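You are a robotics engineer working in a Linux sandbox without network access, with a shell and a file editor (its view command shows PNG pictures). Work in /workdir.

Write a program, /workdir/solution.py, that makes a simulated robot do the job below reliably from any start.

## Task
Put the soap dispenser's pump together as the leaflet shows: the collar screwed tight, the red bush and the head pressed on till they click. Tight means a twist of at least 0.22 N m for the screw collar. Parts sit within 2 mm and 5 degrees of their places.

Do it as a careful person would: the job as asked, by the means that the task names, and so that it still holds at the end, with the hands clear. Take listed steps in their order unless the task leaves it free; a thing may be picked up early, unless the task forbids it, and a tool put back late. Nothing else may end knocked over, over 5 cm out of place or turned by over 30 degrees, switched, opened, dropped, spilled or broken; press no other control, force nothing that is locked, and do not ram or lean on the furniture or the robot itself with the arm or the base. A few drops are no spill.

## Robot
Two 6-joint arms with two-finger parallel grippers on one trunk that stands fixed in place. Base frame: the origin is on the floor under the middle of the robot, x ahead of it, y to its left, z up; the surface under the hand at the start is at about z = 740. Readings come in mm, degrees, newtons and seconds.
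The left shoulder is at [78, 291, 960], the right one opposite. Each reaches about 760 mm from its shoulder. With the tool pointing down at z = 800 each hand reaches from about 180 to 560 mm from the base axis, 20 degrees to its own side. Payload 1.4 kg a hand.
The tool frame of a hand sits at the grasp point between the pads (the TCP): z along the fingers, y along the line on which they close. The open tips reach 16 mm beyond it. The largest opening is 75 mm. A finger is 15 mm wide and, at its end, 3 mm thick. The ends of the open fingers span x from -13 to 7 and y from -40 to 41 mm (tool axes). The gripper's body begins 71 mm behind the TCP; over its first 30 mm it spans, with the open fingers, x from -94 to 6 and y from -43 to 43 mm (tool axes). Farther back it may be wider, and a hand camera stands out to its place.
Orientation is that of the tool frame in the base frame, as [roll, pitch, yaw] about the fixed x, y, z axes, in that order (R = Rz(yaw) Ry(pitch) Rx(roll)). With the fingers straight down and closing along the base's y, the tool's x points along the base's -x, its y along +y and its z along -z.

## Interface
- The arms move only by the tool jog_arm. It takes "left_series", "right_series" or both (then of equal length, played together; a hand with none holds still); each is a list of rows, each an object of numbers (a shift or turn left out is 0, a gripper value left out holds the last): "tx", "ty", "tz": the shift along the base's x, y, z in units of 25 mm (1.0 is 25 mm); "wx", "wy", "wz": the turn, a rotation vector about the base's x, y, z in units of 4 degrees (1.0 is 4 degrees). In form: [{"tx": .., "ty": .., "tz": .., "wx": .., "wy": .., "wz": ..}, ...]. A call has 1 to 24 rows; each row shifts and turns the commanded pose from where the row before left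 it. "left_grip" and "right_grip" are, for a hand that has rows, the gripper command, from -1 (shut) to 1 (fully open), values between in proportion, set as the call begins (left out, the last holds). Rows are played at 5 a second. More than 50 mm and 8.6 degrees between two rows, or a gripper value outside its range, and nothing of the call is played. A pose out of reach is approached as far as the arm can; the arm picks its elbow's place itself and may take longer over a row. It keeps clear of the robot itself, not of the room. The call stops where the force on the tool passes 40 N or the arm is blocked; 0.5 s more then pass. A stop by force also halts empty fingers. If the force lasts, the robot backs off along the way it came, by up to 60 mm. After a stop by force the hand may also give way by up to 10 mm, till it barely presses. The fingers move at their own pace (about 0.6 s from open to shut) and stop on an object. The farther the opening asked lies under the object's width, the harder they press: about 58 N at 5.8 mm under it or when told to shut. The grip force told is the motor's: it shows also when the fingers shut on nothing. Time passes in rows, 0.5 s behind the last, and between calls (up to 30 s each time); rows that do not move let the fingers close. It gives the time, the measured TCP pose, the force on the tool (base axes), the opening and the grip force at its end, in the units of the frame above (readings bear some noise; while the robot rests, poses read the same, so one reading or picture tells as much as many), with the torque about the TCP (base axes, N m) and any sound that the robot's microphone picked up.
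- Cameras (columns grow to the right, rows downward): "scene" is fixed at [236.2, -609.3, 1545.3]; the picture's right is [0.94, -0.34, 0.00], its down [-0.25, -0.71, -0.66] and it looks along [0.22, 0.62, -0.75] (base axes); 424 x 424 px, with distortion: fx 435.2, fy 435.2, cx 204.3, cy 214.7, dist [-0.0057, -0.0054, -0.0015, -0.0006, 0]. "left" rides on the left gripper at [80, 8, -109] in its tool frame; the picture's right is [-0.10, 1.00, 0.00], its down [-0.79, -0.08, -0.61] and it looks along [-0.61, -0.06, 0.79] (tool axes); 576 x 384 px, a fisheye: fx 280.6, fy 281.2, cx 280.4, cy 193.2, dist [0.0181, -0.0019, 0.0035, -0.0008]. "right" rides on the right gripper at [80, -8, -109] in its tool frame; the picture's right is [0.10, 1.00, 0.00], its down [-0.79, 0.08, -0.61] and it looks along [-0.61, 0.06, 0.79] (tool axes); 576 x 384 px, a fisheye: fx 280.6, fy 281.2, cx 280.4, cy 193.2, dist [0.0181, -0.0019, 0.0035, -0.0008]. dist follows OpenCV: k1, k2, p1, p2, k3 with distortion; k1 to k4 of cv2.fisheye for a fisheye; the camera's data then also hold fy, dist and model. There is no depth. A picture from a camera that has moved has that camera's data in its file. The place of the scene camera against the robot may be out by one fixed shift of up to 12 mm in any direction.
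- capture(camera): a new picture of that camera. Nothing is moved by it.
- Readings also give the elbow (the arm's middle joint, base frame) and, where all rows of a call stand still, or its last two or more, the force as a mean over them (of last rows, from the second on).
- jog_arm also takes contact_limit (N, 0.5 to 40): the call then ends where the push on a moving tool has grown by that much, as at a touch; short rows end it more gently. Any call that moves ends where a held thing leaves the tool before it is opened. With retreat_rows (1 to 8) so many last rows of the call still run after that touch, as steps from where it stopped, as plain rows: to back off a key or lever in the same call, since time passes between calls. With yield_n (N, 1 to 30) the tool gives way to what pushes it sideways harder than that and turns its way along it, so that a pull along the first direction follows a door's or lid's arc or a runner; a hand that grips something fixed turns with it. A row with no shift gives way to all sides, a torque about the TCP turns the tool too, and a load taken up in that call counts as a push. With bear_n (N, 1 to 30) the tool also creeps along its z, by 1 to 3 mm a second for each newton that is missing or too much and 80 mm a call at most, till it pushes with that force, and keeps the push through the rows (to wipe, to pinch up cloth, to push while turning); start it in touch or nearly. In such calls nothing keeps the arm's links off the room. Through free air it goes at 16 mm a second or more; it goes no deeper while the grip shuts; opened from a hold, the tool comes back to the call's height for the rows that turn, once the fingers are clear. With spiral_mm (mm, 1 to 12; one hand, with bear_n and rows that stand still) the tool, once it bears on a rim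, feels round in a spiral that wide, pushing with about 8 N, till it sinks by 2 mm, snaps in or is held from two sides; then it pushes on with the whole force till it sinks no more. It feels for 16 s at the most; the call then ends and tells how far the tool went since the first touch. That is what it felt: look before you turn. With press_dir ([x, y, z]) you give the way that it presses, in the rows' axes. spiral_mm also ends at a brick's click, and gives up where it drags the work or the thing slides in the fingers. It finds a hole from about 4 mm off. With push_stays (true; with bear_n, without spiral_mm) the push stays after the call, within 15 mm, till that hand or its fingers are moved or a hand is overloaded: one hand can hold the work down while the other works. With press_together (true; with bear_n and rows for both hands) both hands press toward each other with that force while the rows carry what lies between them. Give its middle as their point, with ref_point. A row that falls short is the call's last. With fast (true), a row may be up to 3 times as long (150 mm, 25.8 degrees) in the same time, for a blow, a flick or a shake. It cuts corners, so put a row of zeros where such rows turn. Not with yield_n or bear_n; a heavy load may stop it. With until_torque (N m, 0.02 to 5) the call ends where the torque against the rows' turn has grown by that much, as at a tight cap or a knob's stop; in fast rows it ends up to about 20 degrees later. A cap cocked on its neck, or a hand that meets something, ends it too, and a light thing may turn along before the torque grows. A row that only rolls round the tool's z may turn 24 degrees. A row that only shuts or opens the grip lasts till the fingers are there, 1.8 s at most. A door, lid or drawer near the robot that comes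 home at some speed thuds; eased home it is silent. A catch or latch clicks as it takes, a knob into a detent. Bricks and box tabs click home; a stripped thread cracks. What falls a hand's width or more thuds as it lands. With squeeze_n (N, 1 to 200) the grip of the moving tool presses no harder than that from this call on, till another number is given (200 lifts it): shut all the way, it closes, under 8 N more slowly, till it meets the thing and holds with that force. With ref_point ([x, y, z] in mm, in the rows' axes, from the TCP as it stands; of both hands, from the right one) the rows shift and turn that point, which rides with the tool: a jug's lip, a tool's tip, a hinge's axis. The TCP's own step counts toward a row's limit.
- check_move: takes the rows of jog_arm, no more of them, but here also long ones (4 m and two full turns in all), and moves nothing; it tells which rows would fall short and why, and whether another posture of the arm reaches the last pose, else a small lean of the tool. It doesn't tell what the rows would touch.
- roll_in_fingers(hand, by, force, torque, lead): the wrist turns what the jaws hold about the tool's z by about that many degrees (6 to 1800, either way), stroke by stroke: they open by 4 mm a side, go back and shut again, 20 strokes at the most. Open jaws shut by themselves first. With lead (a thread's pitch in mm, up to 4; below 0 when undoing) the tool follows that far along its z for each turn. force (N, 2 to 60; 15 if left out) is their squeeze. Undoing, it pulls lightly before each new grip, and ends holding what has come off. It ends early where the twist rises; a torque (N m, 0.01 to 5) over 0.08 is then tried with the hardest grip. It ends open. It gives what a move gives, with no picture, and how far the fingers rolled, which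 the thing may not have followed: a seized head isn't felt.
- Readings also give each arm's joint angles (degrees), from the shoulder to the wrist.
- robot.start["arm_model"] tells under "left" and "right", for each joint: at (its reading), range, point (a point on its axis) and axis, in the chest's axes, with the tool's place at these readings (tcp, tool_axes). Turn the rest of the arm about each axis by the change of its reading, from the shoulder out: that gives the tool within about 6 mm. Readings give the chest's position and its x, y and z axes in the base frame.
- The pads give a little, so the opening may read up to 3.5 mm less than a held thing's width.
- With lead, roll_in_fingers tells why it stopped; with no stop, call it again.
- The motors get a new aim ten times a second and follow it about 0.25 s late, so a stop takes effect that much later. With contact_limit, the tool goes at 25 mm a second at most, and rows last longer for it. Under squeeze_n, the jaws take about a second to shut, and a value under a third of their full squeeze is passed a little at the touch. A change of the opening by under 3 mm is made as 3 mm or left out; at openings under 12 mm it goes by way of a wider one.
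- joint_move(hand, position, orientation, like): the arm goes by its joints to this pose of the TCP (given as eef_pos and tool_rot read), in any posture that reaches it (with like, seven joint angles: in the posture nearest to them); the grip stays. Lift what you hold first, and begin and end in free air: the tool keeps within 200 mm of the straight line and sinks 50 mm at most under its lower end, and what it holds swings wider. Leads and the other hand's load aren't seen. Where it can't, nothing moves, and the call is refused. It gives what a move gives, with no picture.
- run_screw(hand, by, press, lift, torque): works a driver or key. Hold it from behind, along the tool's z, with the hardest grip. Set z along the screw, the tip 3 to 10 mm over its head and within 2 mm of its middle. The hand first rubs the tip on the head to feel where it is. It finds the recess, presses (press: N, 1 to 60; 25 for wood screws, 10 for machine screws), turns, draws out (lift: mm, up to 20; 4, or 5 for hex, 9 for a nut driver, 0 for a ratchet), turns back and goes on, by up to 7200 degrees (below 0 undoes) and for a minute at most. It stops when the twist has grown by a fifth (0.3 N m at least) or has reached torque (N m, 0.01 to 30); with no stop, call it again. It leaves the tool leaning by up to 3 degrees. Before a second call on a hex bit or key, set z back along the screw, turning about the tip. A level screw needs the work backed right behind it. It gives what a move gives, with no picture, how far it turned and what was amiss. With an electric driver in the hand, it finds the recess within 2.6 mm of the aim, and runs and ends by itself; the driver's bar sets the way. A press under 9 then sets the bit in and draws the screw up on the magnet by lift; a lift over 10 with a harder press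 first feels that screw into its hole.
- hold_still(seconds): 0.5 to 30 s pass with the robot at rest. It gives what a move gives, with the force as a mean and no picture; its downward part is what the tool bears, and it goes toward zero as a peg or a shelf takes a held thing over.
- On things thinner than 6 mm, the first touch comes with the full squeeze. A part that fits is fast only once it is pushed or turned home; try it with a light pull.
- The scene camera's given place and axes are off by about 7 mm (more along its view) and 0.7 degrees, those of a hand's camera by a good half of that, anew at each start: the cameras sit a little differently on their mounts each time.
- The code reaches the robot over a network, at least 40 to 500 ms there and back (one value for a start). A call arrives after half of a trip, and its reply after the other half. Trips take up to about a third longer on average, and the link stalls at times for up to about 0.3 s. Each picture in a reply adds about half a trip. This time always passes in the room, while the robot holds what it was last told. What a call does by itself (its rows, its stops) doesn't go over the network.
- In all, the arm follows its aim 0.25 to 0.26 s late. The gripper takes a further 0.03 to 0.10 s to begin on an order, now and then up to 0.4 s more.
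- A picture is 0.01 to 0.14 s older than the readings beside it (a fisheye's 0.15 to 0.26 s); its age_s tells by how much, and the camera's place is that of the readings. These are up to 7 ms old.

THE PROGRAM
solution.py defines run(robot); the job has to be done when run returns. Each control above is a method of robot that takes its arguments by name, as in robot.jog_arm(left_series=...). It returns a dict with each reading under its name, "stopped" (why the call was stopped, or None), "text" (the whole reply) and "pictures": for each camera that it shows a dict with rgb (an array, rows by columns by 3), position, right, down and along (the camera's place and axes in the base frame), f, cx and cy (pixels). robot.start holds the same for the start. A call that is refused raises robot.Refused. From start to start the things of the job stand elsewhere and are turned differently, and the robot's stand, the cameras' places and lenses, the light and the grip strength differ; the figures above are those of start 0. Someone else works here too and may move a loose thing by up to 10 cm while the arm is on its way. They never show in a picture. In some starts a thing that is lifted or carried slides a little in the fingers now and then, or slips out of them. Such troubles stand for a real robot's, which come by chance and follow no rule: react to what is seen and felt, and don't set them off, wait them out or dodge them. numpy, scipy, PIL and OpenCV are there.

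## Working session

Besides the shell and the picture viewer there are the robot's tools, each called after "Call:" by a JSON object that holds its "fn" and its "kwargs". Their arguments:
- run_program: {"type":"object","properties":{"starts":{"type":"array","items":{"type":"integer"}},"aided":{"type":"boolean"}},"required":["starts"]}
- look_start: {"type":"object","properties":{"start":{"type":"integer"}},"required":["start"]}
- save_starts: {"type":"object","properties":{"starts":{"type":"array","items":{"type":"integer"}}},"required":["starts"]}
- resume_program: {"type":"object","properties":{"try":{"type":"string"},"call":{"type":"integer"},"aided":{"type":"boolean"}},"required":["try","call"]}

Start 0 reads:
t: 0.0
left_eef_pos: [297.9, 147.9, 1012.8]
left_tool_rot: [-179.6, -0.2, 179.7]
left_wrist_force: [-0.6, 0.4, 0.4]
left_moment: [-0.01, 0.02, 0.01]
left_grip_width: 75.0
left_grasp_force: 0.0
left_joint angles: [28.2, 11.0, 0.0, 85.1, 83.9, 89.6, 27.9]
left_elbow: [121.7, 267.0, 1218.8]
right_eef_pos: [261.6, -80.9, 1012.2]
right_tool_rot: [-179.9, 0.3, -179.8]
right_wrist_force: [0.1, -0.7, 0.2]
right_moment: [-0.01, -0.01, -0.02]
right_grip_width: 75.0
right_grasp_force: 0.1
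right_joint angles: [41.9, 12.9, 0.0, 82.8, 84.2, 90.3, 41.7]
right_elbow: [118.9, -247.0, 1217.2]
chest position: [0.2, -0.1, 960.0]
chest axes: [[1.0, -0.0002, 0.0], [0.0002, 1.0, 0.0], [0.0, 0.0, 1.0]]
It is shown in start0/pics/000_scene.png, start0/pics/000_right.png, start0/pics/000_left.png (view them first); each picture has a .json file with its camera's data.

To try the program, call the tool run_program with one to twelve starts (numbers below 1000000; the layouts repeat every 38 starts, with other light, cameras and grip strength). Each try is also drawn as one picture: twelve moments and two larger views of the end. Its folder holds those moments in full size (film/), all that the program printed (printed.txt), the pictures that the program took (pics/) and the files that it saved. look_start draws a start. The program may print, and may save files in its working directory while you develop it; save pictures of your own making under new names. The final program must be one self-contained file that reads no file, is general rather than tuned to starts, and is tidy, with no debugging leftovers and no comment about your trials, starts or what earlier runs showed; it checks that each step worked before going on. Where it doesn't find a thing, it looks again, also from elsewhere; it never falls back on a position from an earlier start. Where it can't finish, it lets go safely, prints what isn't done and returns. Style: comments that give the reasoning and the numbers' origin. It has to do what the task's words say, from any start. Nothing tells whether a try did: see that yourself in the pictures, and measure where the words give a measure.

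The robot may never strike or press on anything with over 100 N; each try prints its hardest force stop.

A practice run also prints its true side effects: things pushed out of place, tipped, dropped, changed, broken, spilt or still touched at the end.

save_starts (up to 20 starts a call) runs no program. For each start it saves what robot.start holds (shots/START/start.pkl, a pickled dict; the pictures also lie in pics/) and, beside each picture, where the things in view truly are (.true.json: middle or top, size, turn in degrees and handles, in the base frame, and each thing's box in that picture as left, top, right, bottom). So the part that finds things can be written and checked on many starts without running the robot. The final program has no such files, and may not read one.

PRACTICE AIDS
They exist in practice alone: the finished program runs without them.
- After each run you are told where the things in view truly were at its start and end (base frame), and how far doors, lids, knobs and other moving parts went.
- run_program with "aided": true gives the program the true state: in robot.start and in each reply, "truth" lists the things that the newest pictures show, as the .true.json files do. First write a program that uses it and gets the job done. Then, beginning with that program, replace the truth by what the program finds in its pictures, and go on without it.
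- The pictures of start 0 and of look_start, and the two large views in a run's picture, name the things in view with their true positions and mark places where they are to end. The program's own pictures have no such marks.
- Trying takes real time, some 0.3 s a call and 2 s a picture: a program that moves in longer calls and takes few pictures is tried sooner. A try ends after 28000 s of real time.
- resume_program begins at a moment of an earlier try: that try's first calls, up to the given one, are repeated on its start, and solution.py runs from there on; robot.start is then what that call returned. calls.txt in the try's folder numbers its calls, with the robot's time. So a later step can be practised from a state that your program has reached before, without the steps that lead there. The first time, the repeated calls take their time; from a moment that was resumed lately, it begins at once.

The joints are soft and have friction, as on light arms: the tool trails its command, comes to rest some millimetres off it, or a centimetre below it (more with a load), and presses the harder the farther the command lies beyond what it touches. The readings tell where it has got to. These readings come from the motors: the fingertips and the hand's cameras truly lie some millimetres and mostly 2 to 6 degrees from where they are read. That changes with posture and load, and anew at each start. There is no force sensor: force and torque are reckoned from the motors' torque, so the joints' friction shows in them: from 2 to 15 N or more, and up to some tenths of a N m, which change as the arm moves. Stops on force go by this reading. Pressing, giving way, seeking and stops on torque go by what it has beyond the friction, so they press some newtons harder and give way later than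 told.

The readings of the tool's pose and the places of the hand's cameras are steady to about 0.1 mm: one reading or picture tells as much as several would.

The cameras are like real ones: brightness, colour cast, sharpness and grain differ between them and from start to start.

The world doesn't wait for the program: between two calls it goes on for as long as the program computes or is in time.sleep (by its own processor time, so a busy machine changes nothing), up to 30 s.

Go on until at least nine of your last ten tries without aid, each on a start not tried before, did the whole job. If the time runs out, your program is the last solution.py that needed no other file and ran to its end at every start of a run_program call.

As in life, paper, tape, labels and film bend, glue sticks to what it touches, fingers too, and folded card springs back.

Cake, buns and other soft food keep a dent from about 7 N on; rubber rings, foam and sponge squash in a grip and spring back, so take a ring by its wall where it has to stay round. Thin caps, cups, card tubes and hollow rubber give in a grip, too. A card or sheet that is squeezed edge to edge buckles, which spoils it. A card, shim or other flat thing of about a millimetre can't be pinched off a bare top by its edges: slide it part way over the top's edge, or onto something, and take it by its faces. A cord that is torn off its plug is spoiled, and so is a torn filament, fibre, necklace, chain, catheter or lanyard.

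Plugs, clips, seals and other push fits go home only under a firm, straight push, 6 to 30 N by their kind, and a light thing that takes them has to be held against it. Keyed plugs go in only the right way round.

```bash
cd /workdir; ls -laR . | head -50; cat start0/pics/*.json; nproc; free -g; python3 -c "import numpy, scipy, cv2, PIL; print(numpy.__version__, scipy.__version__, cv2.__version__, PIL.__version__)"; pip list 2>/dev/null
```

```text
.:
total 16
drwxr-xr-x  4 agent agent 4096 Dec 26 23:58 .
drwxr-xr-x 22 root  root  4096 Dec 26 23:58 ..
drwxr-xr-x  2 agent agent 4096 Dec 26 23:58 pics
drwxr-xr-x  3 agent agent 4096 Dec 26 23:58 start0

./pics:
total 8
drwxr-xr-x 2 agent agent 4096 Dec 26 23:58 .
drwxr-xr-x 4 agent agent 4096 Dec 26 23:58 ..

./start0:
total 12
drwxr-xr-x 3 agent agent 4096 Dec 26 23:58 .
drwxr-xr-x 4 agent agent 4096 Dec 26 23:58 ..
drwxr-xr-x 2 agent agent 4096 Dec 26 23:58 pics

./start0/pics:
total 804
drwxr-xr-x 2 agent agent   4096 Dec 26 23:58 .
drwxr-xr-x 3 agent agent   4096 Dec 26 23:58 ..
-rw-r--r-- 1 agent agent    275 Jan  1  1970 000_left.json
-rw-r--r-- 1 agent agent 256320 Jan  1  1970 000_left.png
-rw-r--r-- 1 agent agent    274 Jan  1  1970 000_right.json
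-rw-r--r-- 1 agent agent 311587 Jan  1  1970 000_right.png
-rw-r--r-- 1 agent agent    278 Jan  1  1970 000_scene.json
-rw-r--r-- 1 agent agent 228049 Jan  1  1970 000_scene.png
{"position": [218.0, 155.3, 1121.8], "right": [0.1012, 0.9949, -0.0051], "down": [0.7884, -0.0771, 0.6104], "along": [0.6068, -0.0658, -0.7921], "f": 280.6, "cx": 280.4, "cy": 193.2, "fy": 281.2, "dist": [0.0181, -0.0019, 0.0035, -0.0008], "model": "fisheye", "age_s": 0.192}{"position": [180.2, -89.1, 1122.7], "right": [-0.1018, 0.9948, -0.0007], "down": [0.7832, 0.0806, 0.6165], "along": [0.6133, 0.0622, -0.7873], "f": 280.6, "cx": 280.4, "cy": 193.2, "fy": 281.2, "dist": [0.0181, -0.0019, 0.0035, -0.0008], "model": "fisheye", "age_s": 0.253}{"position": [236.2, -609.3, 1545.3], "right": [0.9422, -0.3352, 0.0], "down": [-0.2509, -0.7052, -0.6632], "along": [0.2223, 0.6248, -0.7485], "f": 435.2, "cx": 204.3, "cy": 214.7, "fy": 435.2, "dist": [-0.0057, -0.0054, -0.0015, -0.0006, 0], "model": "radial", "age_s": 0.019}2
               total        used        free      shared  buff/cache   available
Mem:               3           0           3           0           0           3
Swap:              0           0           0
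2.3.5 1.16.1 4.12.0 12.3.0
```

View /workdir/start0/pics/000_scene.png

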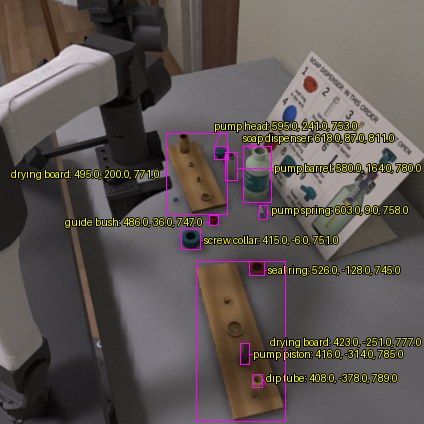

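View /workdir/start0/pics/000_right.png

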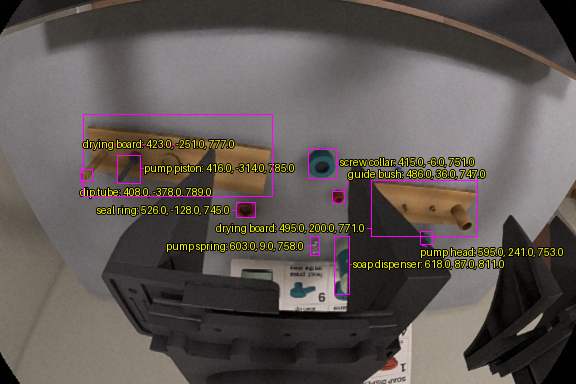

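View /workdir/start0/pics/000_left.png

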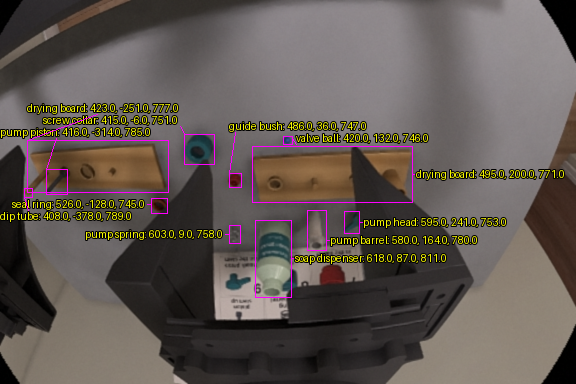

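Call:
{"fn": "save_starts", "kwargs": {"starts": [0,1,2,3,4,5,6,7,8,9,10,11,12,13,14,15,16,17,18,19]}}

```text
shots/0: start.pkl, pics/000_scene.true.json, pics/000_right.true.json, pics/000_left.true.json
shots/1: start.pkl, pics/000_scene.true.json, pics/000_right.true.json, pics/000_left.true.json
shots/2: start.pkl, pics/000_scene.true.json, pics/000_right.true.json, pics/000_left.true.json
shots/3: start.pkl, pics/000_scene.true.json, pics/000_right.true.json, pics/000_left.true.json
shots/4: start.pkl, pics/000_scene.true.json, pics/000_right.true.json, pics/000_left.true.json
shots/5: start.pkl, pics/000_scene.true.json, pics/000_right.true.json, pics/000_left.true.json
shots/6: start.pkl, pics/000_scene.true.json, pics/000_right.true.json, pics/000_left.true.json
shots/7: start.pkl, pics/000_scene.true.json, pics/000_right.true.json, pics/000_left.true.json
shots/8: start.pkl, pics/000_scene.true.json, pics/000_right.true.json, pics/000_left.true.json
shots/9: start.pkl, pics/000_scene.true.json, pics/000_right.true.json, pics/000_left.true.json
shots/10: start.pkl, pics/000_scene.true.json, pics/000_right.true.json, pics/000_left.true.json
shots/11: start.pkl, pics/000_scene.true.json, pics/000_right.true.json, pics/000_left.true.json
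shots/12: start.pkl, pics/000_scene.true.json, pics/000_right.true.json, pics/000_left.true.json
shots/13: start.pkl, pics/000_scene.true.json, pics/000_right.true.json, pics/000_left.true.json
shots/14: start.pkl, pics/000_scene.true.json, pics/000_right.true.json, pics/000_left.true.json
shots/15: start.pkl, pics/000_scene.true.json, pics/000_right.true.json, pics/000_left.true.json
shots/16: start.pkl, pics/000_scene.true.json, pics/000_right.true.json, pics/000_left.true.json
shots/17: start.pkl, pics/000_scene.true.json, pics/000_right.true.json, pics/000_left.true.json
shots/18: start.pkl, pics/000_scene.true.json, pics/000_right.true.json, pics/000_left.true.json
shots/19: start.pkl, pics/000_scene.true.json, pics/000_right.true.json, pics/000_left.true.json
```

Call:
{"fn": "look_start", "kwargs": {"start": 1}}

```text
t: 0.0
left_eef_pos: [278.3, 441.2, 1010.6]
left_tool_rot: [179.4, 0.1, -179.8]
left_wrist_force: [1.4, 0.7, -0.4]
left_moment: [0.03, -0.01, 0.0]
left_grip_width: 75.0
left_grasp_force: 0.1
left_joint angles: [-28.1, 5.5, 0.0, 91.8, 82.2, 90.5, -27.8]
left_elbow: [100.0, 321.0, 1223.1]
right_eef_pos: [285.9, -171.1, 1012.4]
right_tool_rot: [179.5, 0.1, -179.9]
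right_wrist_force: [-0.3, 0.1, -0.9]
right_moment: [0.02, -0.02, 0.01]
right_grip_width: 75.0
right_grasp_force: 0.1
right_joint angles: [25.3, 5.9, 0.0, 90.9, 82.8, 89.6, 25.2]
right_elbow: [103.0, -280.1, 1223.0]
chest position: [0.0, -0.1, 960.0]
chest axes: [[1.0, -0.0002, 0.0], [0.0002, 1.0, 0.0], [0.0, 0.0, 1.0]]
pictures: runs/002_start1/pics/000_scene.png, runs/002_start1/pics/000_right.png, runs/002_start1/pics/000_left.png
```

```bash
cd /workdir; ls -R shots/0 runs; cat shots/0/pics/000_scene.true.json; echo; cat shots/0/pics/000_left.true.json; python3 -c "
import pickle
d=pickle.load(open('shots/0/start.pkl','rb'))
for k,v in d.items():
    if k=='pictures':
        for c,p in v.items(): print(c,{kk:(vv if kk!='rgb' else vv.shape) for kk,vv in p.items()})
    else: print(k,v)
"
```

```text
runs:
002_start1

runs/002_start1:
pics

runs/002_start1/pics:
000_left.json
000_left.png
000_right.json
000_right.png
000_scene.json
000_scene.png

shots/0:
pics
start.pkl

shots/0/pics:
000_left.json
000_left.png
000_left.true.json
000_right.json
000_right.png
000_right.true.json
000_scene.json
000_scene.png
000_scene.true.json
{"time_s": 0.0, "things": [{"name": "soap dispenser", "centre": [618.0, 87.0, 811.0], "size": [60.0, 60.0, 142.0], "yaw": -103.0, "tilt": 0, "foot_top_z": [740.0, 882.0], "box": [243, 146, 271, 202]}, {"name": "seal ring", "centre": [526.0, -128.0, 745.0], "size": [33.0, 33.0, 10.0], "yaw": 159.0, "tilt": 0, "foot_top_z": [740.0, 750.0], "box": [249, 261, 264, 275]}, {"name": "pump barrel", "centre": [580.0, 164.0, 780.0], "size": [32.0, 30.0, 80.0], "yaw": 156.0, "tilt": 0, "foot_top_z": [740.0, 820.0], "box": [225, 152, 237, 180]}, {"name": "dip tube", "centre": [408.0, -378.0, 789.0], "size": [16.0, 16.0, 70.0], "yaw": -97.0, "tilt": 0, "foot_top_z":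 [754.0, 824.0], "box": [252, 374, 262, 387]}, {"name": "valve ball", "centre": [420.0, 132.0, 746.0], "size": [12.0, 12.0, 12.0], "yaw": -92.0, "tilt": 0, "foot_top_z": [740.0, 752.0]}, {"name": "pump spring", "centre": [603.0, 9.0, 758.0], "size": [17.0, 17.0, 36.0], "yaw": -142.0, "tilt": 0, "foot_top_z": [740.0, 776.0], "box": [259, 205, 267, 219]}, {"name": "pump piston", "centre": [416.0, -314.0, 785.0], "size": [17.0, 17.0, 67.0], "yaw": -97.0, "tilt": 0, "foot_top_z": [752.0, 819.0], "box": [240, 343, 249, 364]}, {"name": "guide bush", "centre": [486.0, 36.0, 747.0], "size": [21.0, 21.0, 15.0], "yaw": -81.0, "tilt": 180, "foot_top_z": [740.0, 755.0], "box": [209, 215, 218, 225]}, {"name": "screw collar", "centre": [415.0, -6.0, 751.0], "size": [41.0, 41.0, 23.0], "yaw": 142.0, "tilt": 0, "foot_top_z": [740.0, 763.0], "box": [181, 229, 200, 249]}, {"name": "pump head", "centre": [595.0, 241.0, 753.0], "size": [32.0, 58.0, 26.0], "yaw": 43.0, "tilt": 0, "foot_top_z": [740.0, 765.0], "box": [214, 146, 228, 159]}, {"name": "drying board", "centre": [495.0, 200.0, 771.0], "size": [256.0, 90.0, 62.0], "yaw": -92.0, "tilt": 0, "foot_top_z": [740.0, 802.0], "box": [166, 133, 227, 214]}, {"name": "drying board", "centre": [423.0, -251.0, 777.0], "size": [320.0, 90.0, 74.0], "yaw": -97.0, "tilt": 0, "foot_top_z": [740.0, 814.0], "box": [196, 261, 285, 421]}]}
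{"time_s": 0.0, "things": [{"name": "soap dispenser", "centre": [618.0, 87.0, 811.0], "size": [60.0, 60.0, 142.0], "yaw": -103.0, "tilt": 0, "foot_top_z": [740.0, 882.0], "box": [255, 220, 291, 297]}, {"name": "seal ring", "centre": [526.0, -128.0, 745.0], "size": [33.0, 33.0, 10.0], "yaw": 159.0, "tilt": 0, "foot_top_z": [740.0, 750.0], "box": [151, 198, 167, 213]}, {"name": "pump barrel", "centre": [580.0, 164.0, 780.0], "size": [32.0, 30.0, 80.0], "yaw": 156.0, "tilt": 0, "foot_top_z": [740.0, 820.0], "box": [307, 210, 326, 250]}, {"name": "dip tube", "centre": [408.0, -378.0, 789.0], "size": [16.0, 16.0, 70.0], "yaw": -97.0, "tilt": 0, "foot_top_z": [754.0, 824.0], "box": [24, 188, 32, 197]}, {"name": "valve ball", "centre": [420.0, 132.0, 746.0], "size": [12.0, 12.0, 12.0], "yaw": -92.0, "tilt": 0, "foot_top_z": [740.0, 752.0], "box": [283, 136, 292, 144]}, {"name": "pump spring", "centre": [603.0, 9.0, 758.0], "size": [17.0, 17.0, 36.0], "yaw": -142.0, "tilt": 0, "foot_top_z": [740.0, 776.0], "box": [229, 225, 240, 243]}, {"name": "pump piston", "centre": [416.0, -314.0, 785.0], "size": [17.0, 17.0, 67.0], "yaw": -97.0, "tilt": 0, "foot_top_z": [752.0, 819.0], "box": [46, 169, 67, 194]}, {"name": "guide bush", "centre": [486.0, 36.0, 747.0], "size": [21.0, 21.0, 15.0], "yaw": -81.0, "tilt": 180, "foot_top_z": [740.0, 755.0], "box": [229, 173, 241, 187]}, {"name": "screw collar", "centre": [415.0, -6.0, 751.0], "size": [41.0, 41.0, 23.0], "yaw": 142.0, "tilt": 0, "foot_top_z": [740.0, 763.0], "box": [184, 134, 214, 164]}, {"name": "pump head", "centre": [595.0, 241.0, 753.0], "size": [32.0, 58.0, 26.0], "yaw": 43.0, "tilt": 0, "foot_top_z": [740.0, 765.0], "box": [344, 211, 359, 233]}, {"name": "drying board", "centre": [495.0, 200.0, 771.0], "size": [256.0, 90.0, 62.0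], "yaw": -92.0, "tilt": 0, "foot_top_z": [740.0, 802.0], "box": [252, 146, 412, 202]}, {"name": "drying board", "centre": [423.0, -251.0, 777.0], "size": [320.0, 90.0, 74.0], "yaw": -97.0, "tilt": 0, "foot_top_z": [740.0, 814.0], "box": [27, 140, 168, 192]}]}stopped None
text t: 0.0
left_eef_pos: [297.9, 147.9, 1012.8]
left_tool_rot: [-179.6, -0.2, 179.7]
left_wrist_force: [-0.6, 0.4, 0.4]
left_moment: [-0.01, 0.02, 0.01]
left_grip_width: 75.0
left_grasp_force: 0.0
left_joint angles: [28.2, 11.0, 0.0, 85.1, 83.9, 89.6, 27.9]
left_elbow: [121.7, 267.0, 1218.8]
right_eef_pos: [261.6, -80.9, 1012.2]
right_tool_rot: [-179.9, 0.3, -179.8]
right_wrist_force: [0.1, -0.7, 0.2]
right_moment: [-0.01, -0.01, -0.02]
right_grip_width: 75.0
right_grasp_force: 0.1
right_joint angles: [41.9, 12.9, 0.0, 82.8, 84.2, 90.3, 41.7]
right_elbow: [118.9, -247.0, 1217.2]
chest position: [0.2, -0.1, 960.0]
chest axes: [[1.0, -0.0002, 0.0], [0.0002, 1.0, 0.0], [0.0, 0.0, 1.0]]
t 0.0
left_eef_pos [297.9, 147.9, 1012.8]
left_tool_rot [-179.6, -0.2, 179.7]
left_wrist_force [-0.6, 0.4, 0.4]
left_moment [-0.01, 0.02, 0.01]
left_grip_width 75.0
left_grasp_force 0.0
left_joint angles [28.2, 11.0, 0.0, 85.1, 83.9, 89.6, 27.9]
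left_elbow [121.7, 267.0, 1218.8]
right_eef_pos [261.6, -80.9, 1012.2]
right_tool_rot [-179.9, 0.3, -179.8]
right_wrist_force [0.1, -0.7, 0.2]
right_moment [-0.01, -0.01, -0.02]
right_grip_width 75.0
right_grasp_force 0.1
right_joint angles [41.9, 12.9, 0.0, 82.8, 84.2, 90.3, 41.7]
right_elbow [118.9, -247.0, 1217.2]
chest position [0.2, -0.1, 960.0]
chest axes [[1.0, -0.0002, 0.0], [0.0002, 1.0, 0.0], [0.0, 0.0, 1.0]]
scene {'position': array([ 236.2, -609.3, 1545.3]), 'right': array([ 0.9422, -0.3352,  0.    ]), 'down': array([-0.2509, -0.7052, -0.6632]), 'along': array([ 0.2223,  0.6248, -0.7485]), 'f': 435.2, 'cx': 204.3, 'cy': 214.7, 'fy': 435.2, 'dist': array([-0.0057, -0.0054, -0.0015, -0.0006,  0.    ]), 'model': 'radial', 'age_s': 0.019, 'rgb': (424, 424, 3)}
right {'position': array([ 180.2,  -89.1, 1122.7]), 'right': array([-1.018e-01,  9.948e-01, -7.000e-04]), 'down': array([0.7832, 0.0806, 0.6165]), 'along': array([ 0.6133,  0.0622, -0.7873]), 'f': 280.6, 'cx': 280.4, 'cy': 193.2, 'fy': 281.2, 'dist': array([ 0.0181, -0.0019,  0.0035, -0.0008]), 'model': 'fisheye', 'age_s': 0.253, 'rgb': (384, 576, 3)}
left {'position': array([ 218. ,  155.3, 1121.8]), 'right': array([ 0.1012,  0.9949, -0.0051]), 'down': array([ 0.7884, -0.0771,  0.6104]), 'along': array([ 0.6068, -0.0658, -0.7921]), 'f': 280.6, 'cx': 280.4, 'cy': 193.2, 'fy': 281.2, 'dist': array([ 0.0181, -0.0019,  0.0035, -0.0008]), 'model': 'fisheye', 'age_s': 0.192, 'rgb': (384, 576, 3)}
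arm_model {'left': {'at': [28.19, 10.95, 0.0, 85.14, 83.87, 89.62, 27.95], 'range': [[-148.0, 173.0], [-88.0, 118.0], [0.0, 0.0], [2.0, 175.0], [-88.0, 88.0], [2.0, 178.0], [-118.0, 118.0]], 'point': [[60.0, 300.0, -40.9], [77.6, 290.5, 0.0], [77.6, 290.5, 0.0], [121.8, 266.8, 259.2], [342.2, 148.8, 292.8], [377.0, 130.1, 218.9], [342.1, 148.5, 183.6]], 'axis': [[0.0, 0.0, -1.0], [0.4724, 0.8814, 0.0], [0.0, 0.0, 0.0], [0.4724, 0.8814, 0.0], [0.4724, 0.8814, 0.0], [0.8814, -0.4724, 0.0006], [0.0027, 0.0062, 1.0]], 'slides': [False, False, False, False, False, False, False], 'tcp': [297.8, 147.9, 52.7], 'tool_axes': [[-1.0, 0.0042, 0.0026], [0.0042, 1.0, -0.0062], [-0.0027, -0.0062, -1.0]]}, 'right': {'at': [41.95, 12.89, 0.0, 82.78, 84.15, 90.28, 41.74], 'range': [[-148.0, 173.0], [-88.0, 118.0], [0.0, 0.0], [2.0, 175.0], [-88.0, 88.0], [2.0, 178.0], [-118.0, 118.0]], 'point': [[60.0, -300.0, -40.9], [74.9, -286.6, 0.0], [74.9, -286.6, 0.0], [118.7, -247.2, 257.3], [304.4, -80.3, 292.8], [334.0, -53.8, 219.0], [304.8, -80.2, 183.6]], 'axis': [[0.0, 0.0, 1.0], [-0.6684, 0.7438, 0.0], [0.0, 0.0, 0.0], [-0.6684, 0.7438, 0.0], [-0.6684, 0.7438, 0.0], [-0.7438, -0.6684, -0.0031], [0.0056, -0.0016, -1.0]], 'slides': [False, False, False, False, False, False, False], 'tcp': [261.5, -80.6, 52.3], 'tool_axes': [[-1.0, -0.0036, -0.0056], [-0.0036, 1.0, -0.0016], [0.0056, -0.0016, -1.0]]}}
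```

View /workdir/runs/002_start1/pics/000_scene.png

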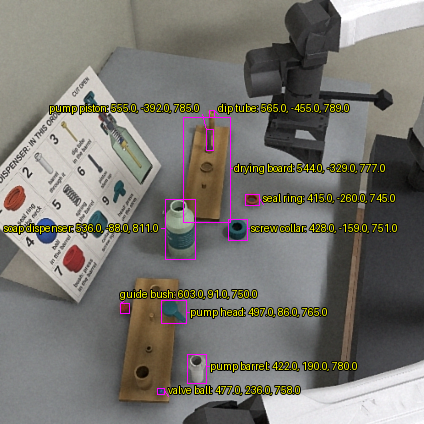

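```bash
cd /workdir; mkdir -p tmp; cat > tools_mont.py <<'E'
import sys, cv2, numpy as np
def mont(paths, out, cols=3, scale=1.0):
    ims=[cv2.imread(p) if isinstance(p,str) else p for p in paths]
    ims=[cv2.resize(i,None,fx=scale,fy=scale,interpolation=cv2.INTER_CUBIC) for i in ims]
    h=max(i.shape[0] for i in ims); w=max(i.shape[1] for i in ims)
    rows=(len(ims)+cols-1)//cols
    M=np.zeros((rows*h,cols*w,3),np.uint8)
    for k,i in enumerate(ims):
        M[(k//cols)*h:(k//cols)*h+i.shape[0],(k%cols)*w:(k%cols)*w+i.shape[1]]=i
    cv2.imwrite(out,M)
if __name__=='__main__':
    mont(sys.argv[4:],sys.argv[1],int(sys.argv[2]),float(sys.argv[3]))
E
python3 tools_mont.py tmp/m.png 4 1 shots/{0,1,2,3,4,5,6,7,8,9,10,11}/pics/000_scene.png
python3 - <<'E'
import json
for s in range(20):
    T={}
    for c in ['scene','left','right']:
        for t in json.load(open(f'shots/{s}/pics/000_{c}.true.json'))['things']:
            T[(t['name'],tuple(t['centre']))]=t
    print('--',s, json.load(open(f'shots/{s}/pics/000_scene.json'))['position'])
    for k,t in sorted(T.items()): print('  ',t['name'],t['centre'],t['size'],t['yaw'],t['tilt'],t['foot_top_z'])
E
```

```text
-- 0 [236.2, -609.3, 1545.3]
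   dip tube [408.0, -378.0, 789.0] [16.0, 16.0, 70.0] -97.0 0 [754.0, 824.0]
   drying board [423.0, -251.0, 777.0] [320.0, 90.0, 74.0] -97.0 0 [740.0, 814.0]
   drying board [495.0, 200.0, 771.0] [256.0, 90.0, 62.0] -92.0 0 [740.0, 802.0]
   guide bush [486.0, 36.0, 747.0] [21.0, 21.0, 15.0] -81.0 180 [740.0, 755.0]
   pump barrel [580.0, 164.0, 780.0] [32.0, 30.0, 80.0] 156.0 0 [740.0, 820.0]
   pump head [595.0, 241.0, 753.0] [32.0, 58.0, 26.0] 43.0 0 [740.0, 765.0]
   pump piston [416.0, -314.0, 785.0] [17.0, 17.0, 67.0] -97.0 0 [752.0, 819.0]
   pump spring [603.0, 9.0, 758.0] [17.0, 17.0, 36.0] -142.0 0 [740.0, 776.0]
   screw collar [415.0, -6.0, 751.0] [41.0, 41.0, 23.0] 142.0 0 [740.0, 763.0]
   seal ring [526.0, -128.0, 745.0] [33.0, 33.0, 10.0] 159.0 0 [740.0, 750.0]
   soap dispenser [618.0, 87.0, 811.0] [60.0, 60.0, 142.0] -103.0 0 [740.0, 882.0]
   valve ball [420.0, 132.0, 746.0] [12.0, 12.0, 12.0] -92.0 0 [740.0, 752.0]
-- 1 [284.4, 541.8, 1672.6]
   dip tube [565.0, -455.0, 789.0] [16.0, 16.0, 70.0] -81.0 0 [754.0, 824.0]
   drying board [544.0, -329.0, 777.0] [320.0, 90.0, 74.0] -81.0 0 [740.0, 814.0]
   guide bush [603.0, 91.0, 750.0] [21.0, 21.0, 15.0] 106.0 90 [735.0, 765.0]
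   pump barrel [422.0, 190.0, 780.0] [32.0, 30.0, 80.0] 82.0 0 [740.0, 820.0]
   pump head [497.0, 86.0, 765.0] [32.0, 58.0, 26.0] -118.0 0 [752.0, 777.0]
   pump piston [555.0, -392.0, 785.0] [17.0, 17.0, 67.0] -81.0 0 [752.0, 819.0]
   pump spring [589.0, -171.0, 748.0] [17.0, 17.0, 36.0] -79.0 90 [736.0, 760.0]
   screw collar [428.0, -159.0, 751.0] [41.0, 41.0, 23.0] 37.0 0 [740.0, 763.0]
   seal ring [415.0, -260.0, 745.0] [33.0, 33.0, 10.0] 90.0 0 [740.0, 750.0]
   soap dispenser [536.0, -88.0, 811.0] [60.0, 60.0, 142.0] 104.0 0 [740.0, 882.0]
   valve ball [477.0, 236.0, 758.0] [12.0, 12.0, 12.0] -40.0 0 [752.0, 764.0]
-- 2 [210.1, 115.3, 1781.8]
   dip tube [509.0, -390.0, 789.0] [16.0, 16.0, 70.0] -90.0 0 [754.0, 824.0]
   drying board [493.0, 204.0, 771.0] [256.0, 90.0, 62.0] -85.0 0 [740.0, 802.0]
   drying board [508.0, -262.0, 777.0] [320.0, 90.0, 74.0] -90.0 0 [740.0, 814.0]
   guide bush [423.0, 311.0, 747.0] [21.0, 21.0, 15.0] -126.0 0 [740.0, 755.0]
   pump barrel [499.0, -14.0, 780.0] [32.0, 30.0, 80.0] 89.0 0 [740.0, 820.0]
   pump head [616.0, 277.0, 753.0] [32.0, 58.0, 26.0] 118.0 0 [740.0, 765.0]
   pump piston [509.0, -326.0, 785.0] [17.0, 17.0, 67.0] -90.0 0 [752.0, 819.0]
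   pump spring [421.0, -188.0, 758.0] [17.0, 17.0, 36.0] -81.0 0 [740.0, 776.0]
   screw collar [573.0, 6.0, 751.0] [41.0, 41.0, 23.0] 77.0 0 [740.0, 763.0]
   seal ring [424.0, -38.0, 745.0] [33.0, 33.0, 10.0] 56.0 0 [740.0, 750.0]
   soap dispenser [348.0, -244.0, 811.0] [60.0, 60.0, 142.0] 25.0 0 [740.0, 882.0]
   valve ball [403.0, 96.0, 746.0] [12.0, 12.0, 12.0] 15.0 0 [740.0, 752.0]
-- 3 [262.8, -692.5, 1570.2]
   dip tube [521.0, -360.0, 789.0] [16.0, 16.0, 70.0] -102.0 0 [754.0, 824.0]
   drying board [503.0, 162.0, 771.0] [256.0, 90.0, 62.0] -88.0 0 [740.0, 802.0]
   guide bush [579.0, 62.0, 747.0] [21.0, 21.0, 15.0] -105.0 180 [740.0, 755.0]
   pump barrel [602.0, 233.0, 780.0] [32.0, 30.0, 80.0] 160.0 0 [740.0, 820.0]
   pump head [603.0, -4.0, 753.0] [32.0, 58.0, 26.0] 9.0 0 [740.0, 765.0]
   pump piston [534.0, -298.0, 785.0] [17.0, 17.0, 67.0] -102.0 0 [752.0, 819.0]
   pump spring [563.0, -478.0, 758.0] [17.0, 17.0, 36.0] 155.0 0 [740.0, 776.0]
   screw collar [503.0, -161.0, 759.0] [41.0, 41.0, 23.0] -134.0 23 [737.0, 780.0]
   seal ring [441.0, -348.0, 745.0] [33.0, 33.0, 10.0] -166.0 0 [740.0, 750.0]
   soap dispenser [424.0, -28.0, 811.0] [60.0, 60.0, 142.0] -1.0 0 [740.0, 882.0]
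   valve ball [415.0, 174.0, 746.0] [12.0, 12.0, 12.0] 150.0 0 [740.0, 752.0]
-- 4 [241.4, -771.3, 1382.6]
   dip tube [448.0, -413.0, 789.0] [16.0, 16.0, 70.0] -83.0 0 [754.0, 824.0]
   drying board [434.0, -286.0, 777.0] [320.0, 90.0, 74.0] -83.0 0 [740.0, 814.0]
   drying board [436.0, 173.0, 771.0] [256.0, 90.0, 62.0] -88.0 0 [740.0, 802.0]
   guide bush [436.0, 31.0, 747.0] [21.0, 21.0, 15.0] 68.0 0 [740.0, 755.0]
   pump barrel [554.0, 174.0, 780.0] [32.0, 30.0, 80.0] 119.0 0 [740.0, 820.0]
   pump head [478.0, 106.0, 765.0] [32.0, 58.0, 26.0] 52.0 0 [752.0, 777.0]
   pump piston [441.0, -350.0, 785.0] [17.0, 17.0, 67.0] -83.0 0 [752.0, 819.0]
   pump spring [379.0, -86.0, 758.0] [17.0, 17.0, 36.0] -132.0 0 [740.0, 776.0]
   screw collar [559.0, -126.0, 751.0] [41.0, 41.0, 23.0] -116.0 0 [740.0, 763.0]
   seal ring [569.0, -213.0, 745.0] [33.0, 33.0, 10.0] 28.0 0 [740.0, 750.0]
   soap dispenser [516.0, -29.0, 811.0] [60.0, 60.0, 142.0] 96.0 0 [740.0, 882.0]
   valve ball [354.0, 80.0, 746.0] [12.0, 12.0, 12.0] 103.0 0 [740.0, 752.0]
-- 5 [114.9, 728.9, 1130.8]
   dip tube [423.0, -326.0, 789.0] [16.0, 16.0, 70.0] -89.0 0 [754.0, 824.0]
   drying board [361.0, 170.0, 771.0] [256.0, 90.0, 62.0] -105.0 0 [740.0, 802.0]
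   drying board [422.0, -198.0, 777.0] [320.0, 90.0, 74.0] -89.0 0 [740.0, 814.0]
   guide bush [388.0, 34.0, 747.0] [21.0, 21.0, 15.0] 103.0 0 [740.0, 755.0]
   pump barrel [435.0, 273.0, 792.0] [32.0, 30.0, 80.0] -115.0 0 [752.0, 832.0]
   pump head [313.0, 101.0, 765.0] [32.0, 58.0, 26.0] 60.0 0 [752.0, 777.0]
   pump piston [422.0, -262.0, 785.0] [17.0, 17.0, 67.0] -89.0 0 [752.0, 819.0]
   pump spring [370.0, -394.0, 758.0] [17.0, 17.0, 36.0] 145.0 0 [740.0, 776.0]
   screw collar [524.0, -13.0, 751.0] [41.0, 41.0, 23.0] -121.0 0 [740.0, 763.0]
   seal ring [525.0, -282.0, 745.0] [33.0, 33.0, 10.0] 35.0 0 [740.0, 750.0]
   soap dispenser [554.0, -124.0, 811.0] [60.0, 60.0, 142.0] 172.0 0 [740.0, 882.0]
   valve ball [434.0, -3.0, 746.0] [12.0, 12.0, 12.0] 178.0 0 [740.0, 752.0]
-- 6 [54.2, -730.3, 1238.7]
   dip tube [449.0, -371.0, 789.0] [16.0, 16.0, 70.0] -91.0 0 [754.0, 824.0]
   drying board [451.0, -243.0, 777.0] [320.0, 90.0, 74.0] -91.0 0 [740.0, 814.0]
   drying board [464.0, 233.0, 771.0] [256.0, 90.0, 62.0] -103.0 0 [740.0, 802.0]
   guide bush [398.0, 118.0, 759.0] [21.0, 21.0, 15.0] 3.0 0 [752.0, 767.0]
   pump barrel [590.0, 377.0, 753.0] [32.0, 30.0, 80.0] 99.0 86 [729.0, 778.0]
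   pump head [348.0, -118.0, 753.0] [32.0, 58.0, 26.0] -32.0 0 [740.0, 765.0]
   pump piston [450.0, -307.0, 785.0] [17.0, 17.0, 67.0] -91.0 0 [752.0, 819.0]
   pump spring [544.0, -374.0, 758.0] [17.0, 17.0, 36.0] -140.0 0 [740.0, 776.0]
   screw collar [351.0, -197.0, 751.0] [41.0, 41.0, 23.0] -149.0 0 [740.0, 763.0]
   seal ring [526.0, 15.0, 745.0] [33.0, 33.0, 10.0] -110.0 0 [740.0, 750.0]
   soap dispenser [439.0, 6.0, 811.0] [60.0, 60.0, 142.0] -78.0 0 [740.0, 882.0]
   valve ball [536.0, 73.0, 746.0] [12.0, 12.0, 12.0] 144.0 0 [740.0, 752.0]
-- 7 [69.3, 919.2, 1814.0]
   dip tube [392.0, -280.0, 789.0] [16.0, 16.0, 70.0] -93.0 0 [754.0, 824.0]
   drying board [398.0, -152.0, 777.0] [320.0, 90.0, 74.0] -93.0 0 [740.0, 814.0]
   drying board [455.0, 300.0, 771.0] [256.0, 90.0, 62.0] -90.0 0 [740.0, 802.0]
   guide bush [392.0, 66.0, 747.0] [21.0, 21.0, 15.0] -67.0 0 [740.0, 755.0]
   pump barrel [484.0, 480.0, 780.0] [32.0, 30.0, 80.0] 93.0 0 [740.0, 820.0]
   pump head [365.0, 228.0, 753.0] [32.0, 58.0, 26.0] 123.0 0 [740.0, 765.0]
   pump piston [395.0, -216.0, 785.0] [17.0, 17.0, 67.0] -93.0 0 [752.0, 819.0]
   pump spring [396.0, -48.0, 770.0] [17.0, 17.0, 36.0] -137.0 0 [752.0, 788.0]
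   screw collar [337.0, -107.0, 758.0] [41.0, 41.0, 23.0] 73.0 20 [738.0, 777.0]
   seal ring [577.0, -16.0, 745.0] [33.0, 33.0, 10.0] -45.0 0 [740.0, 750.0]
   soap dispenser [519.0, 82.0, 811.0] [60.0, 60.0, 142.0] -172.0 0 [740.0, 882.0]
-- 8 [-1.5, 925.9, 1562.4]
   dip tube [455.0, -298.0, 789.0] [16.0, 16.0, 70.0] -90.0 0 [754.0, 824.0]
   drying board [455.0, -170.0, 777.0] [320.0, 90.0, 74.0] -90.0 0 [740.0, 814.0]
   drying board [474.0, 196.0, 771.0] [256.0, 90.0, 62.0] -92.0 0 [740.0, 802.0]
   guide bush [431.0, 37.0, 747.0] [21.0, 21.0, 15.0] 168.0 0 [740.0, 755.0]
   pump barrel [445.0, 340.0, 780.0] [32.0, 30.0, 80.0] 176.0 0 [740.0, 820.0]
   pump head [545.0, 217.0, 753.0] [32.0, 58.0, 26.0] -34.0 0 [740.0, 765.0]
   pump piston [455.0, -234.0, 785.0] [17.0, 17.0, 67.0] -90.0 0 [752.0, 819.0]
   pump spring [390.0, -325.0, 758.0] [17.0, 17.0, 36.0] 102.0 0 [740.0, 776.0]
   screw collar [368.0, 25.0, 751.0] [41.0, 41.0, 23.0] -78.0 0 [740.0, 763.0]
   seal ring [552.0, -155.0, 745.0] [33.0, 33.0, 10.0] -140.0 0 [740.0, 750.0]
   soap dispenser [549.0, 10.0, 811.0] [60.0, 60.0, 142.0] 177.0 0 [740.0, 882.0]
   valve ball [382.0, 198.0, 746.0] [12.0, 12.0, 12.0] 35.0 0 [740.0, 752.0]
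-- 9 [454.3, 698.8, 1470.8]
   dip tube [468.0, -374.0, 789.0] [16.0, 16.0, 70.0] -90.0 0 [754.0, 824.0]
   drying board [468.0, -246.0, 777.0] [320.0, 90.0, 74.0] -90.0 0 [740.0, 814.0]
   drying board [476.0, 217.0, 771.0] [256.0, 90.0, 62.0] -81.0 0 [740.0, 802.0]
   guide bush [529.0, 147.0, 759.0] [21.0, 21.0, 15.0] -34.0 0 [752.0, 767.0]
   pump barrel [413.0, -13.0, 780.0] [32.0, 30.0, 80.0] 157.0 0 [740.0, 820.0]
   pump head [579.0, 327.0, 753.0] [32.0, 58.0, 26.0] 8.0 0 [740.0, 765.0]
   pump piston [468.0, -310.0, 785.0] [17.0, 17.0, 67.0] -90.0 0 [752.0, 819.0]
   pump spring [587.0, -259.0, 758.0] [17.0, 17.0, 36.0] -125.0 0 [740.0, 776.0]
   screw collar [586.0, -115.0, 751.0] [41.0, 41.0, 23.0] -46.0 0 [740.0, 763.0]
   seal ring [536.0, -44.0, 745.0] [33.0, 33.0, 10.0] 139.0 0 [740.0, 750.0]
   soap dispenser [371.0, -128.0, 811.0] [60.0, 60.0, 142.0] 92.0 0 [740.0, 882.0]
   valve ball [519.0, 100.0, 758.0] [12.0, 12.0, 12.0] 129.0 0 [752.0, 764.0]
-- 10 [206.5, -717.3, 1369.2]
   dip tube [419.0, -358.0, 789.0] [16.0, 16.0, 70.0] -96.0 0 [754.0, 824.0]
   drying board [431.0, 213.0, 771.0] [256.0, 90.0, 62.0] -95.0 0 [740.0, 802.0]
   drying board [432.0, -230.0, 777.0] [320.0, 90.0, 74.0] -96.0 0 [740.0, 814.0]
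   guide bush [428.0, 377.0, 747.0] [21.0, 21.0, 15.0] -164.0 0 [740.0, 755.0]
   pump barrel [370.0, 263.0, 780.0] [32.0, 30.0, 80.0] -23.0 0 [740.0, 820.0]
   pump head [350.0, 38.0, 753.0] [32.0, 58.0, 26.0] -101.0 0 [740.0, 765.0]
   pump piston [426.0, -294.0, 785.0] [17.0, 17.0, 67.0] -96.0 0 [752.0, 819.0]
   pump spring [538.0, -299.0, 758.0] [17.0, 17.0, 36.0] -84.0 0 [740.0, 776.0]
   screw collar [496.0, -180.0, 759.0] [41.0, 41.0, 23.0] -87.0 24 [739.0, 779.0]
   seal ring [373.0, -322.0, 754.0] [33.0, 33.0, 10.0] 79.0 61 [734.0, 773.0]
   soap dispenser [456.0, 7.0, 811.0] [60.0, 60.0, 142.0] 126.0 0 [740.0, 882.0]
-- 11 [347.1, 618.2, 1642.7]
   dip tube [554.0, -344.0, 789.0] [16.0, 16.0, 70.0] -92.0 0 [754.0, 824.0]
   drying board [486.0, 144.0, 771.0] [256.0, 90.0, 62.0] -59.0 0 [740.0, 802.0]
   guide bush [647.0, 278.0, 747.0] [21.0, 21.0, 15.0] -141.0 0 [740.0, 755.0]
   pump barrel [647.0, 138.0, 780.0] [32.0, 30.0, 80.0] 159.0 0 [740.0, 820.0]
   pump head [448.0, 136.0, 762.0] [32.0, 58.0, 26.0] 3.0 90 [735.0, 789.0]
   pump piston [556.0, -280.0, 785.0] [17.0, 17.0, 67.0] -92.0 0 [752.0, 819.0]
   pump spring [476.0, -100.0, 758.0] [17.0, 17.0, 36.0] 11.0 0 [740.0, 776.0]
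   screw collar [452.0, -246.0, 751.0] [41.0, 41.0, 23.0] -88.0 0 [740.0, 763.0]
   seal ring [597.0, -441.0, 745.0] [33.0, 33.0, 10.0] 37.0 0 [740.0, 750.0]
   soap dispenser [395.0, -52.0, 811.0] [60.0, 60.0, 142.0] -170.0 0 [740.0, 882.0]
   valve ball [641.0, 210.0, 746.0] [12.0, 12.0, 12.0] 26.0 0 [740.0, 752.0]
-- 12 [235.7, 492.7, 1708.1]
   dip tube [602.0, -415.0, 789.0] [16.0, 16.0, 70.0] -79.0 0 [754.0, 824.0]
   drying board [577.0, -290.0, 777.0] [320.0, 90.0, 74.0] -79.0 0 [740.0, 814.0]
   guide bush [454.0, 19.0, 747.0] [21.0, 21.0, 15.0] -62.0 0 [740.0, 755.0]
   pump barrel [577.0, 334.0, 753.0] [32.0, 30.0, 80.0] 173.0 86 [735.0, 771.0]
   pump head [480.0, 91.0, 753.0] [32.0, 58.0, 26.0] 1.0 0 [740.0, 765.0]
   pump piston [589.0, -353.0, 785.0] [17.0, 17.0, 67.0] -79.0 0 [752.0, 819.0]
   pump spring [550.0, -150.0, 770.0] [17.0, 17.0, 36.0] 44.0 0 [752.0, 788.0]
   screw collar [464.0, 160.0, 751.0] [41.0, 41.0, 23.0] 85.0 0 [740.0, 763.0]
   seal ring [430.0, -341.0, 745.0] [33.0, 33.0, 10.0] 134.0 0 [740.0, 750.0]
   soap dispenser [434.0, -225.0, 811.0] [60.0, 60.0, 142.0] 63.0 0 [740.0, 882.0]
   valve ball [598.0, 323.0, 746.0] [12.0, 12.0, 12.0] 120.0 0 [740.0, 752.0]
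-- 13 [324.5, 775.1, 1475.1]
   dip tube [421.0, -309.0, 789.0] [16.0, 16.0, 70.0] -81.0 0 [754.0, 824.0]
   drying board [361.0, 274.0, 771.0] [256.0, 90.0, 62.0] -92.0 0 [740.0, 802.0]
   drying board [400.0, -182.0, 777.0] [320.0, 90.0, 74.0] -81.0 0 [740.0, 814.0]
   guide bush [419.0, 329.0, 747.0] [21.0, 21.0, 15.0] 23.0 0 [740.0, 755.0]
   pump barrel [547.0, 370.0, 780.0] [32.0, 30.0, 80.0] -111.0 0 [740.0, 820.0]
   pump head [314.0, 309.0, 753.0] [32.0, 58.0, 26.0] 37.0 0 [740.0, 765.0]
   pump piston [410.0, -246.0, 785.0] [17.0, 17.0, 67.0] -81.0 0 [752.0, 819.0]
   pump spring [557.0, -221.0, 758.0] [17.0, 17.0, 36.0] 101.0 0 [740.0, 776.0]
   screw collar [336.0, -26.0, 759.0] [41.0, 41.0, 23.0] 82.0 24 [736.0, 781.0]
   seal ring [555.0, 111.0, 745.0] [33.0, 33.0, 10.0] 18.0 0 [740.0, 750.0]
   soap dispenser [432.0, 35.0, 811.0] [60.0, 60.0, 142.0] 10.0 0 [740.0, 882.0]
   valve ball [554.0, 214.0, 746.0] [12.0, 12.0, 12.0] -44.0 0 [740.0, 752.0]
-- 14 [71.3, -734.5, 1451.2]
   dip tube [432.0, -459.0, 789.0] [16.0, 16.0, 70.0] -83.0 0 [754.0, 824.0]
   drying board [416.0, -332.0, 777.0] [320.0, 90.0, 74.0] -83.0 0 [740.0, 814.0]
   drying board [451.0, 102.0, 771.0] [256.0, 90.0, 62.0] -92.0 0 [740.0, 802.0]
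   guide bush [527.0, -6.0, 747.0] [21.0, 21.0, 15.0] -54.0 180 [740.0, 755.0]
   pump barrel [560.0, 131.0, 753.0] [32.0, 30.0, 80.0] 85.0 86 [735.0, 771.0]
   pump head [375.0, -101.0, 753.0] [32.0, 58.0, 26.0] -133.0 0 [740.0, 765.0]
   pump piston [424.0, -395.0, 785.0] [17.0, 17.0, 67.0] -83.0 0 [752.0, 819.0]
   pump spring [526.0, -494.0, 758.0] [17.0, 17.0, 36.0] -123.0 0 [740.0, 776.0]
   screw collar [358.0, 76.0, 751.0] [41.0, 41.0, 23.0] -21.0 0 [740.0, 763.0]
   seal ring [449.0, -166.0, 751.0] [33.0, 33.0, 10.0] 132.0 33 [736.0, 766.0]
   soap dispenser [532.0, -76.0, 811.0] [60.0, 60.0, 142.0] 1.0 0 [740.0, 882.0]
   valve ball [542.0, 19.0, 746.0] [12.0, 12.0, 12.0] -9.0 0 [740.0, 752.0]
-- 15 [261.5, 86.1, 1801.6]
   dip tube [584.0, -309.0, 789.0] [16.0, 16.0, 70.0] -83.0 0 [754.0, 824.0]
   drying board [505.0, 250.0, 771.0] [256.0, 90.0, 62.0] -90.0 0 [740.0, 802.0]
   drying board [569.0, -181.0, 777.0] [320.0, 90.0, 74.0] -83.0 0 [740.0, 814.0]
   guide bush [478.0, 438.0, 747.0] [21.0, 21.0, 15.0] 82.0 0 [740.0, 755.0]
   pump barrel [425.0, 91.0, 780.0] [32.0, 30.0, 80.0] -37.0 0 [740.0, 820.0]
   pump head [582.0, 368.0, 753.0] [32.0, 58.0, 26.0] 6.0 0 [740.0, 765.0]
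   pump piston [576.0, -245.0, 785.0] [17.0, 17.0, 67.0] -83.0 0 [752.0, 819.0]
   pump spring [423.0, -152.0, 758.0] [17.0, 17.0, 36.0] 13.0 0 [740.0, 776.0]
   screw collar [513.0, -261.0, 757.0] [41.0, 41.0, 23.0] -179.0 19 [739.0, 775.0]
   seal ring [408.0, -60.0, 745.0] [33.0, 33.0, 10.0] -7.0 0 [740.0, 750.0]
   soap dispenser [389.0, 11.0, 811.0] [60.0, 60.0, 142.0] 179.0 0 [740.0, 882.0]
-- 16 [144.2, 704.0, 1410.6]
   dip tube [460.0, -398.0, 789.0] [16.0, 16.0, 70.0] -90.0 0 [754.0, 824.0]
   drying board [455.0, 200.0, 771.0] [256.0, 90.0, 62.0] -90.0 0 [740.0, 802.0]
   drying board [461.0, -270.0, 777.0] [320.0, 90.0, 74.0] -90.0 0 [740.0, 814.0]
   guide bush [366.0, -207.0, 747.0] [21.0, 21.0, 15.0] -112.0 0 [740.0, 755.0]
   pump barrel [460.0, 367.0, 780.0] [32.0, 30.0, 80.0] 98.0 0 [740.0, 820.0]
   pump head [378.0, 24.0, 753.0] [32.0, 58.0, 26.0] -91.0 0 [740.0, 765.0]
   pump piston [461.0, -334.0, 785.0] [17.0, 17.0, 67.0] -90.0 0 [752.0, 819.0]
   pump spring [534.0, -378.0, 758.0] [17.0, 17.0, 36.0] -132.0 0 [740.0, 776.0]
   screw collar [498.0, -209.0, 763.0] [41.0, 41.0, 23.0] 11.0 0 [752.0, 775.0]
   seal ring [415.0, -35.0, 745.0] [33.0, 33.0, 10.0] -110.0 0 [740.0, 750.0]
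   soap dispenser [532.0, 15.0, 811.0] [60.0, 60.0, 142.0] -86.0 0 [740.0, 882.0]
   valve ball [367.0, 272.0, 746.0] [12.0, 12.0, 12.0] 18.0 0 [740.0, 752.0]
-- 17 [269.9, -733.9, 1463.6]
   dip tube [436.0, -361.0, 789.0] [16.0, 16.0, 70.0] -89.0 0 [754.0, 824.0]
   drying board [434.0, -233.0, 777.0] [320.0, 90.0, 74.0] -89.0 0 [740.0, 814.0]
   drying board [505.0, 150.0, 771.0] [256.0, 90.0, 62.0] -90.0 0 [740.0, 802.0]
   guide bush [577.0, 89.0, 747.0] [21.0, 21.0, 15.0] 138.0 0 [740.0, 755.0]
   pump barrel [574.0, 306.0, 780.0] [32.0, 30.0, 80.0] 30.0 0 [740.0, 820.0]
   pump head [492.0, 336.0, 753.0] [32.0, 58.0, 26.0] -2.0 0 [740.0, 765.0]
   pump piston [435.0, -297.0, 785.0] [17.0, 17.0, 67.0] -89.0 0 [752.0, 819.0]
   pump spring [398.0, -238.0, 770.0] [17.0, 17.0, 36.0] 34.0 0 [752.0, 788.0]
   screw collar [365.0, -419.0, 751.0] [41.0, 41.0, 23.0] -32.0 0 [740.0, 763.0]
   seal ring [545.0, -71.0, 745.0] [33.0, 33.0, 10.0] -108.0 0 [740.0, 750.0]
   soap dispenser [665.0, 121.0, 811.0] [60.0, 60.0, 142.0] 171.0 0 [740.0, 882.0]
   valve ball [416.0, 261.0, 746.0] [12.0, 12.0, 12.0] 103.0 0 [740.0, 752.0]
-- 18 [106.1, 707.5, 1377.6]
   dip tube [349.0, -286.0, 789.0] [16.0, 16.0, 70.0] -79.0 0 [754.0, 824.0]
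   drying board [326.0, -160.0, 777.0] [320.0, 90.0, 74.0] -79.0 0 [740.0, 814.0]
   drying board [455.0, 250.0, 771.0] [256.0, 90.0, 62.0] -90.0 0 [740.0, 802.0]
   guide bush [382.0, 215.0, 747.0] [21.0, 21.0, 15.0] 80.0 0 [740.0, 755.0]
   pump barrel [518.0, 123.0, 780.0] [32.0, 30.0, 80.0] -24.0 0 [740.0, 820.0]
   pump head [550.0, 345.0, 753.0] [32.0, 58.0, 26.0] 105.0 0 [740.0, 765.0]
   pump piston [337.0, -223.0, 785.0] [17.0, 17.0, 67.0] -79.0 0 [752.0, 819.0]
   pump spring [552.0, -131.0, 758.0] [17.0, 17.0, 36.0] -17.0 0 [740.0, 776.0]
   screw collar [239.0, -80.0, 751.0] [41.0, 41.0, 23.0] 48.0 0 [740.0, 763.0]
   seal ring [589.0, 77.0, 745.0] [33.0, 33.0, 10.0] -96.0 0 [740.0, 750.0]
   soap dispenser [315.0, 117.0, 811.0] [60.0, 60.0, 142.0] -43.0 0 [740.0, 882.0]
   valve ball [371.0, 248.0, 746.0] [12.0, 12.0, 12.0] -21.0 0 [740.0, 752.0]
-- 19 [-114.7, -59.0, 2078.0]
   dip tube [455.0, -348.0, 789.0] [16.0, 16.0, 70.0] -90.0 0 [754.0, 824.0]
   drying board [351.0, 143.0, 771.0] [256.0, 90.0, 62.0] -103.0 0 [740.0, 802.0]
   drying board [455.0, -220.0, 777.0] [320.0, 90.0, 74.0] -90.0 0 [740.0, 814.0]
   guide bush [536.0, 98.0, 747.0] [21.0, 21.0, 15.0] 63.0 0 [740.0, 755.0]
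   pump barrel [382.0, 281.0, 780.0] [32.0, 30.0, 80.0] 126.0 0 [740.0, 820.0]
   pump head [357.0, -60.0, 753.0] [32.0, 58.0, 26.0] -155.0 0 [740.0, 765.0]
   pump piston [455.0, -284.0, 785.0] [17.0, 17.0, 67.0] -90.0 0 [752.0, 819.0]
   pump spring [492.0, -225.0, 770.0] [17.0, 17.0, 36.0] 164.0 0 [752.0, 788.0]
   screw collar [551.0, -281.0, 751.0] [41.0, 41.0, 23.0] 21.0 0 [740.0, 763.0]
   seal ring [405.0, -180.0, 753.0] [33.0, 33.0, 10.0] -147.0 58 [733.0, 773.0]
   soap dispenser [516.0, -1.0, 811.0] [60.0, 60.0, 142.0] -123.0 0 [740.0, 882.0]
   valve ball [516.0, 310.0, 746.0] [12.0, 12.0, 12.0] -31.0 0 [740.0, 752.0]
```

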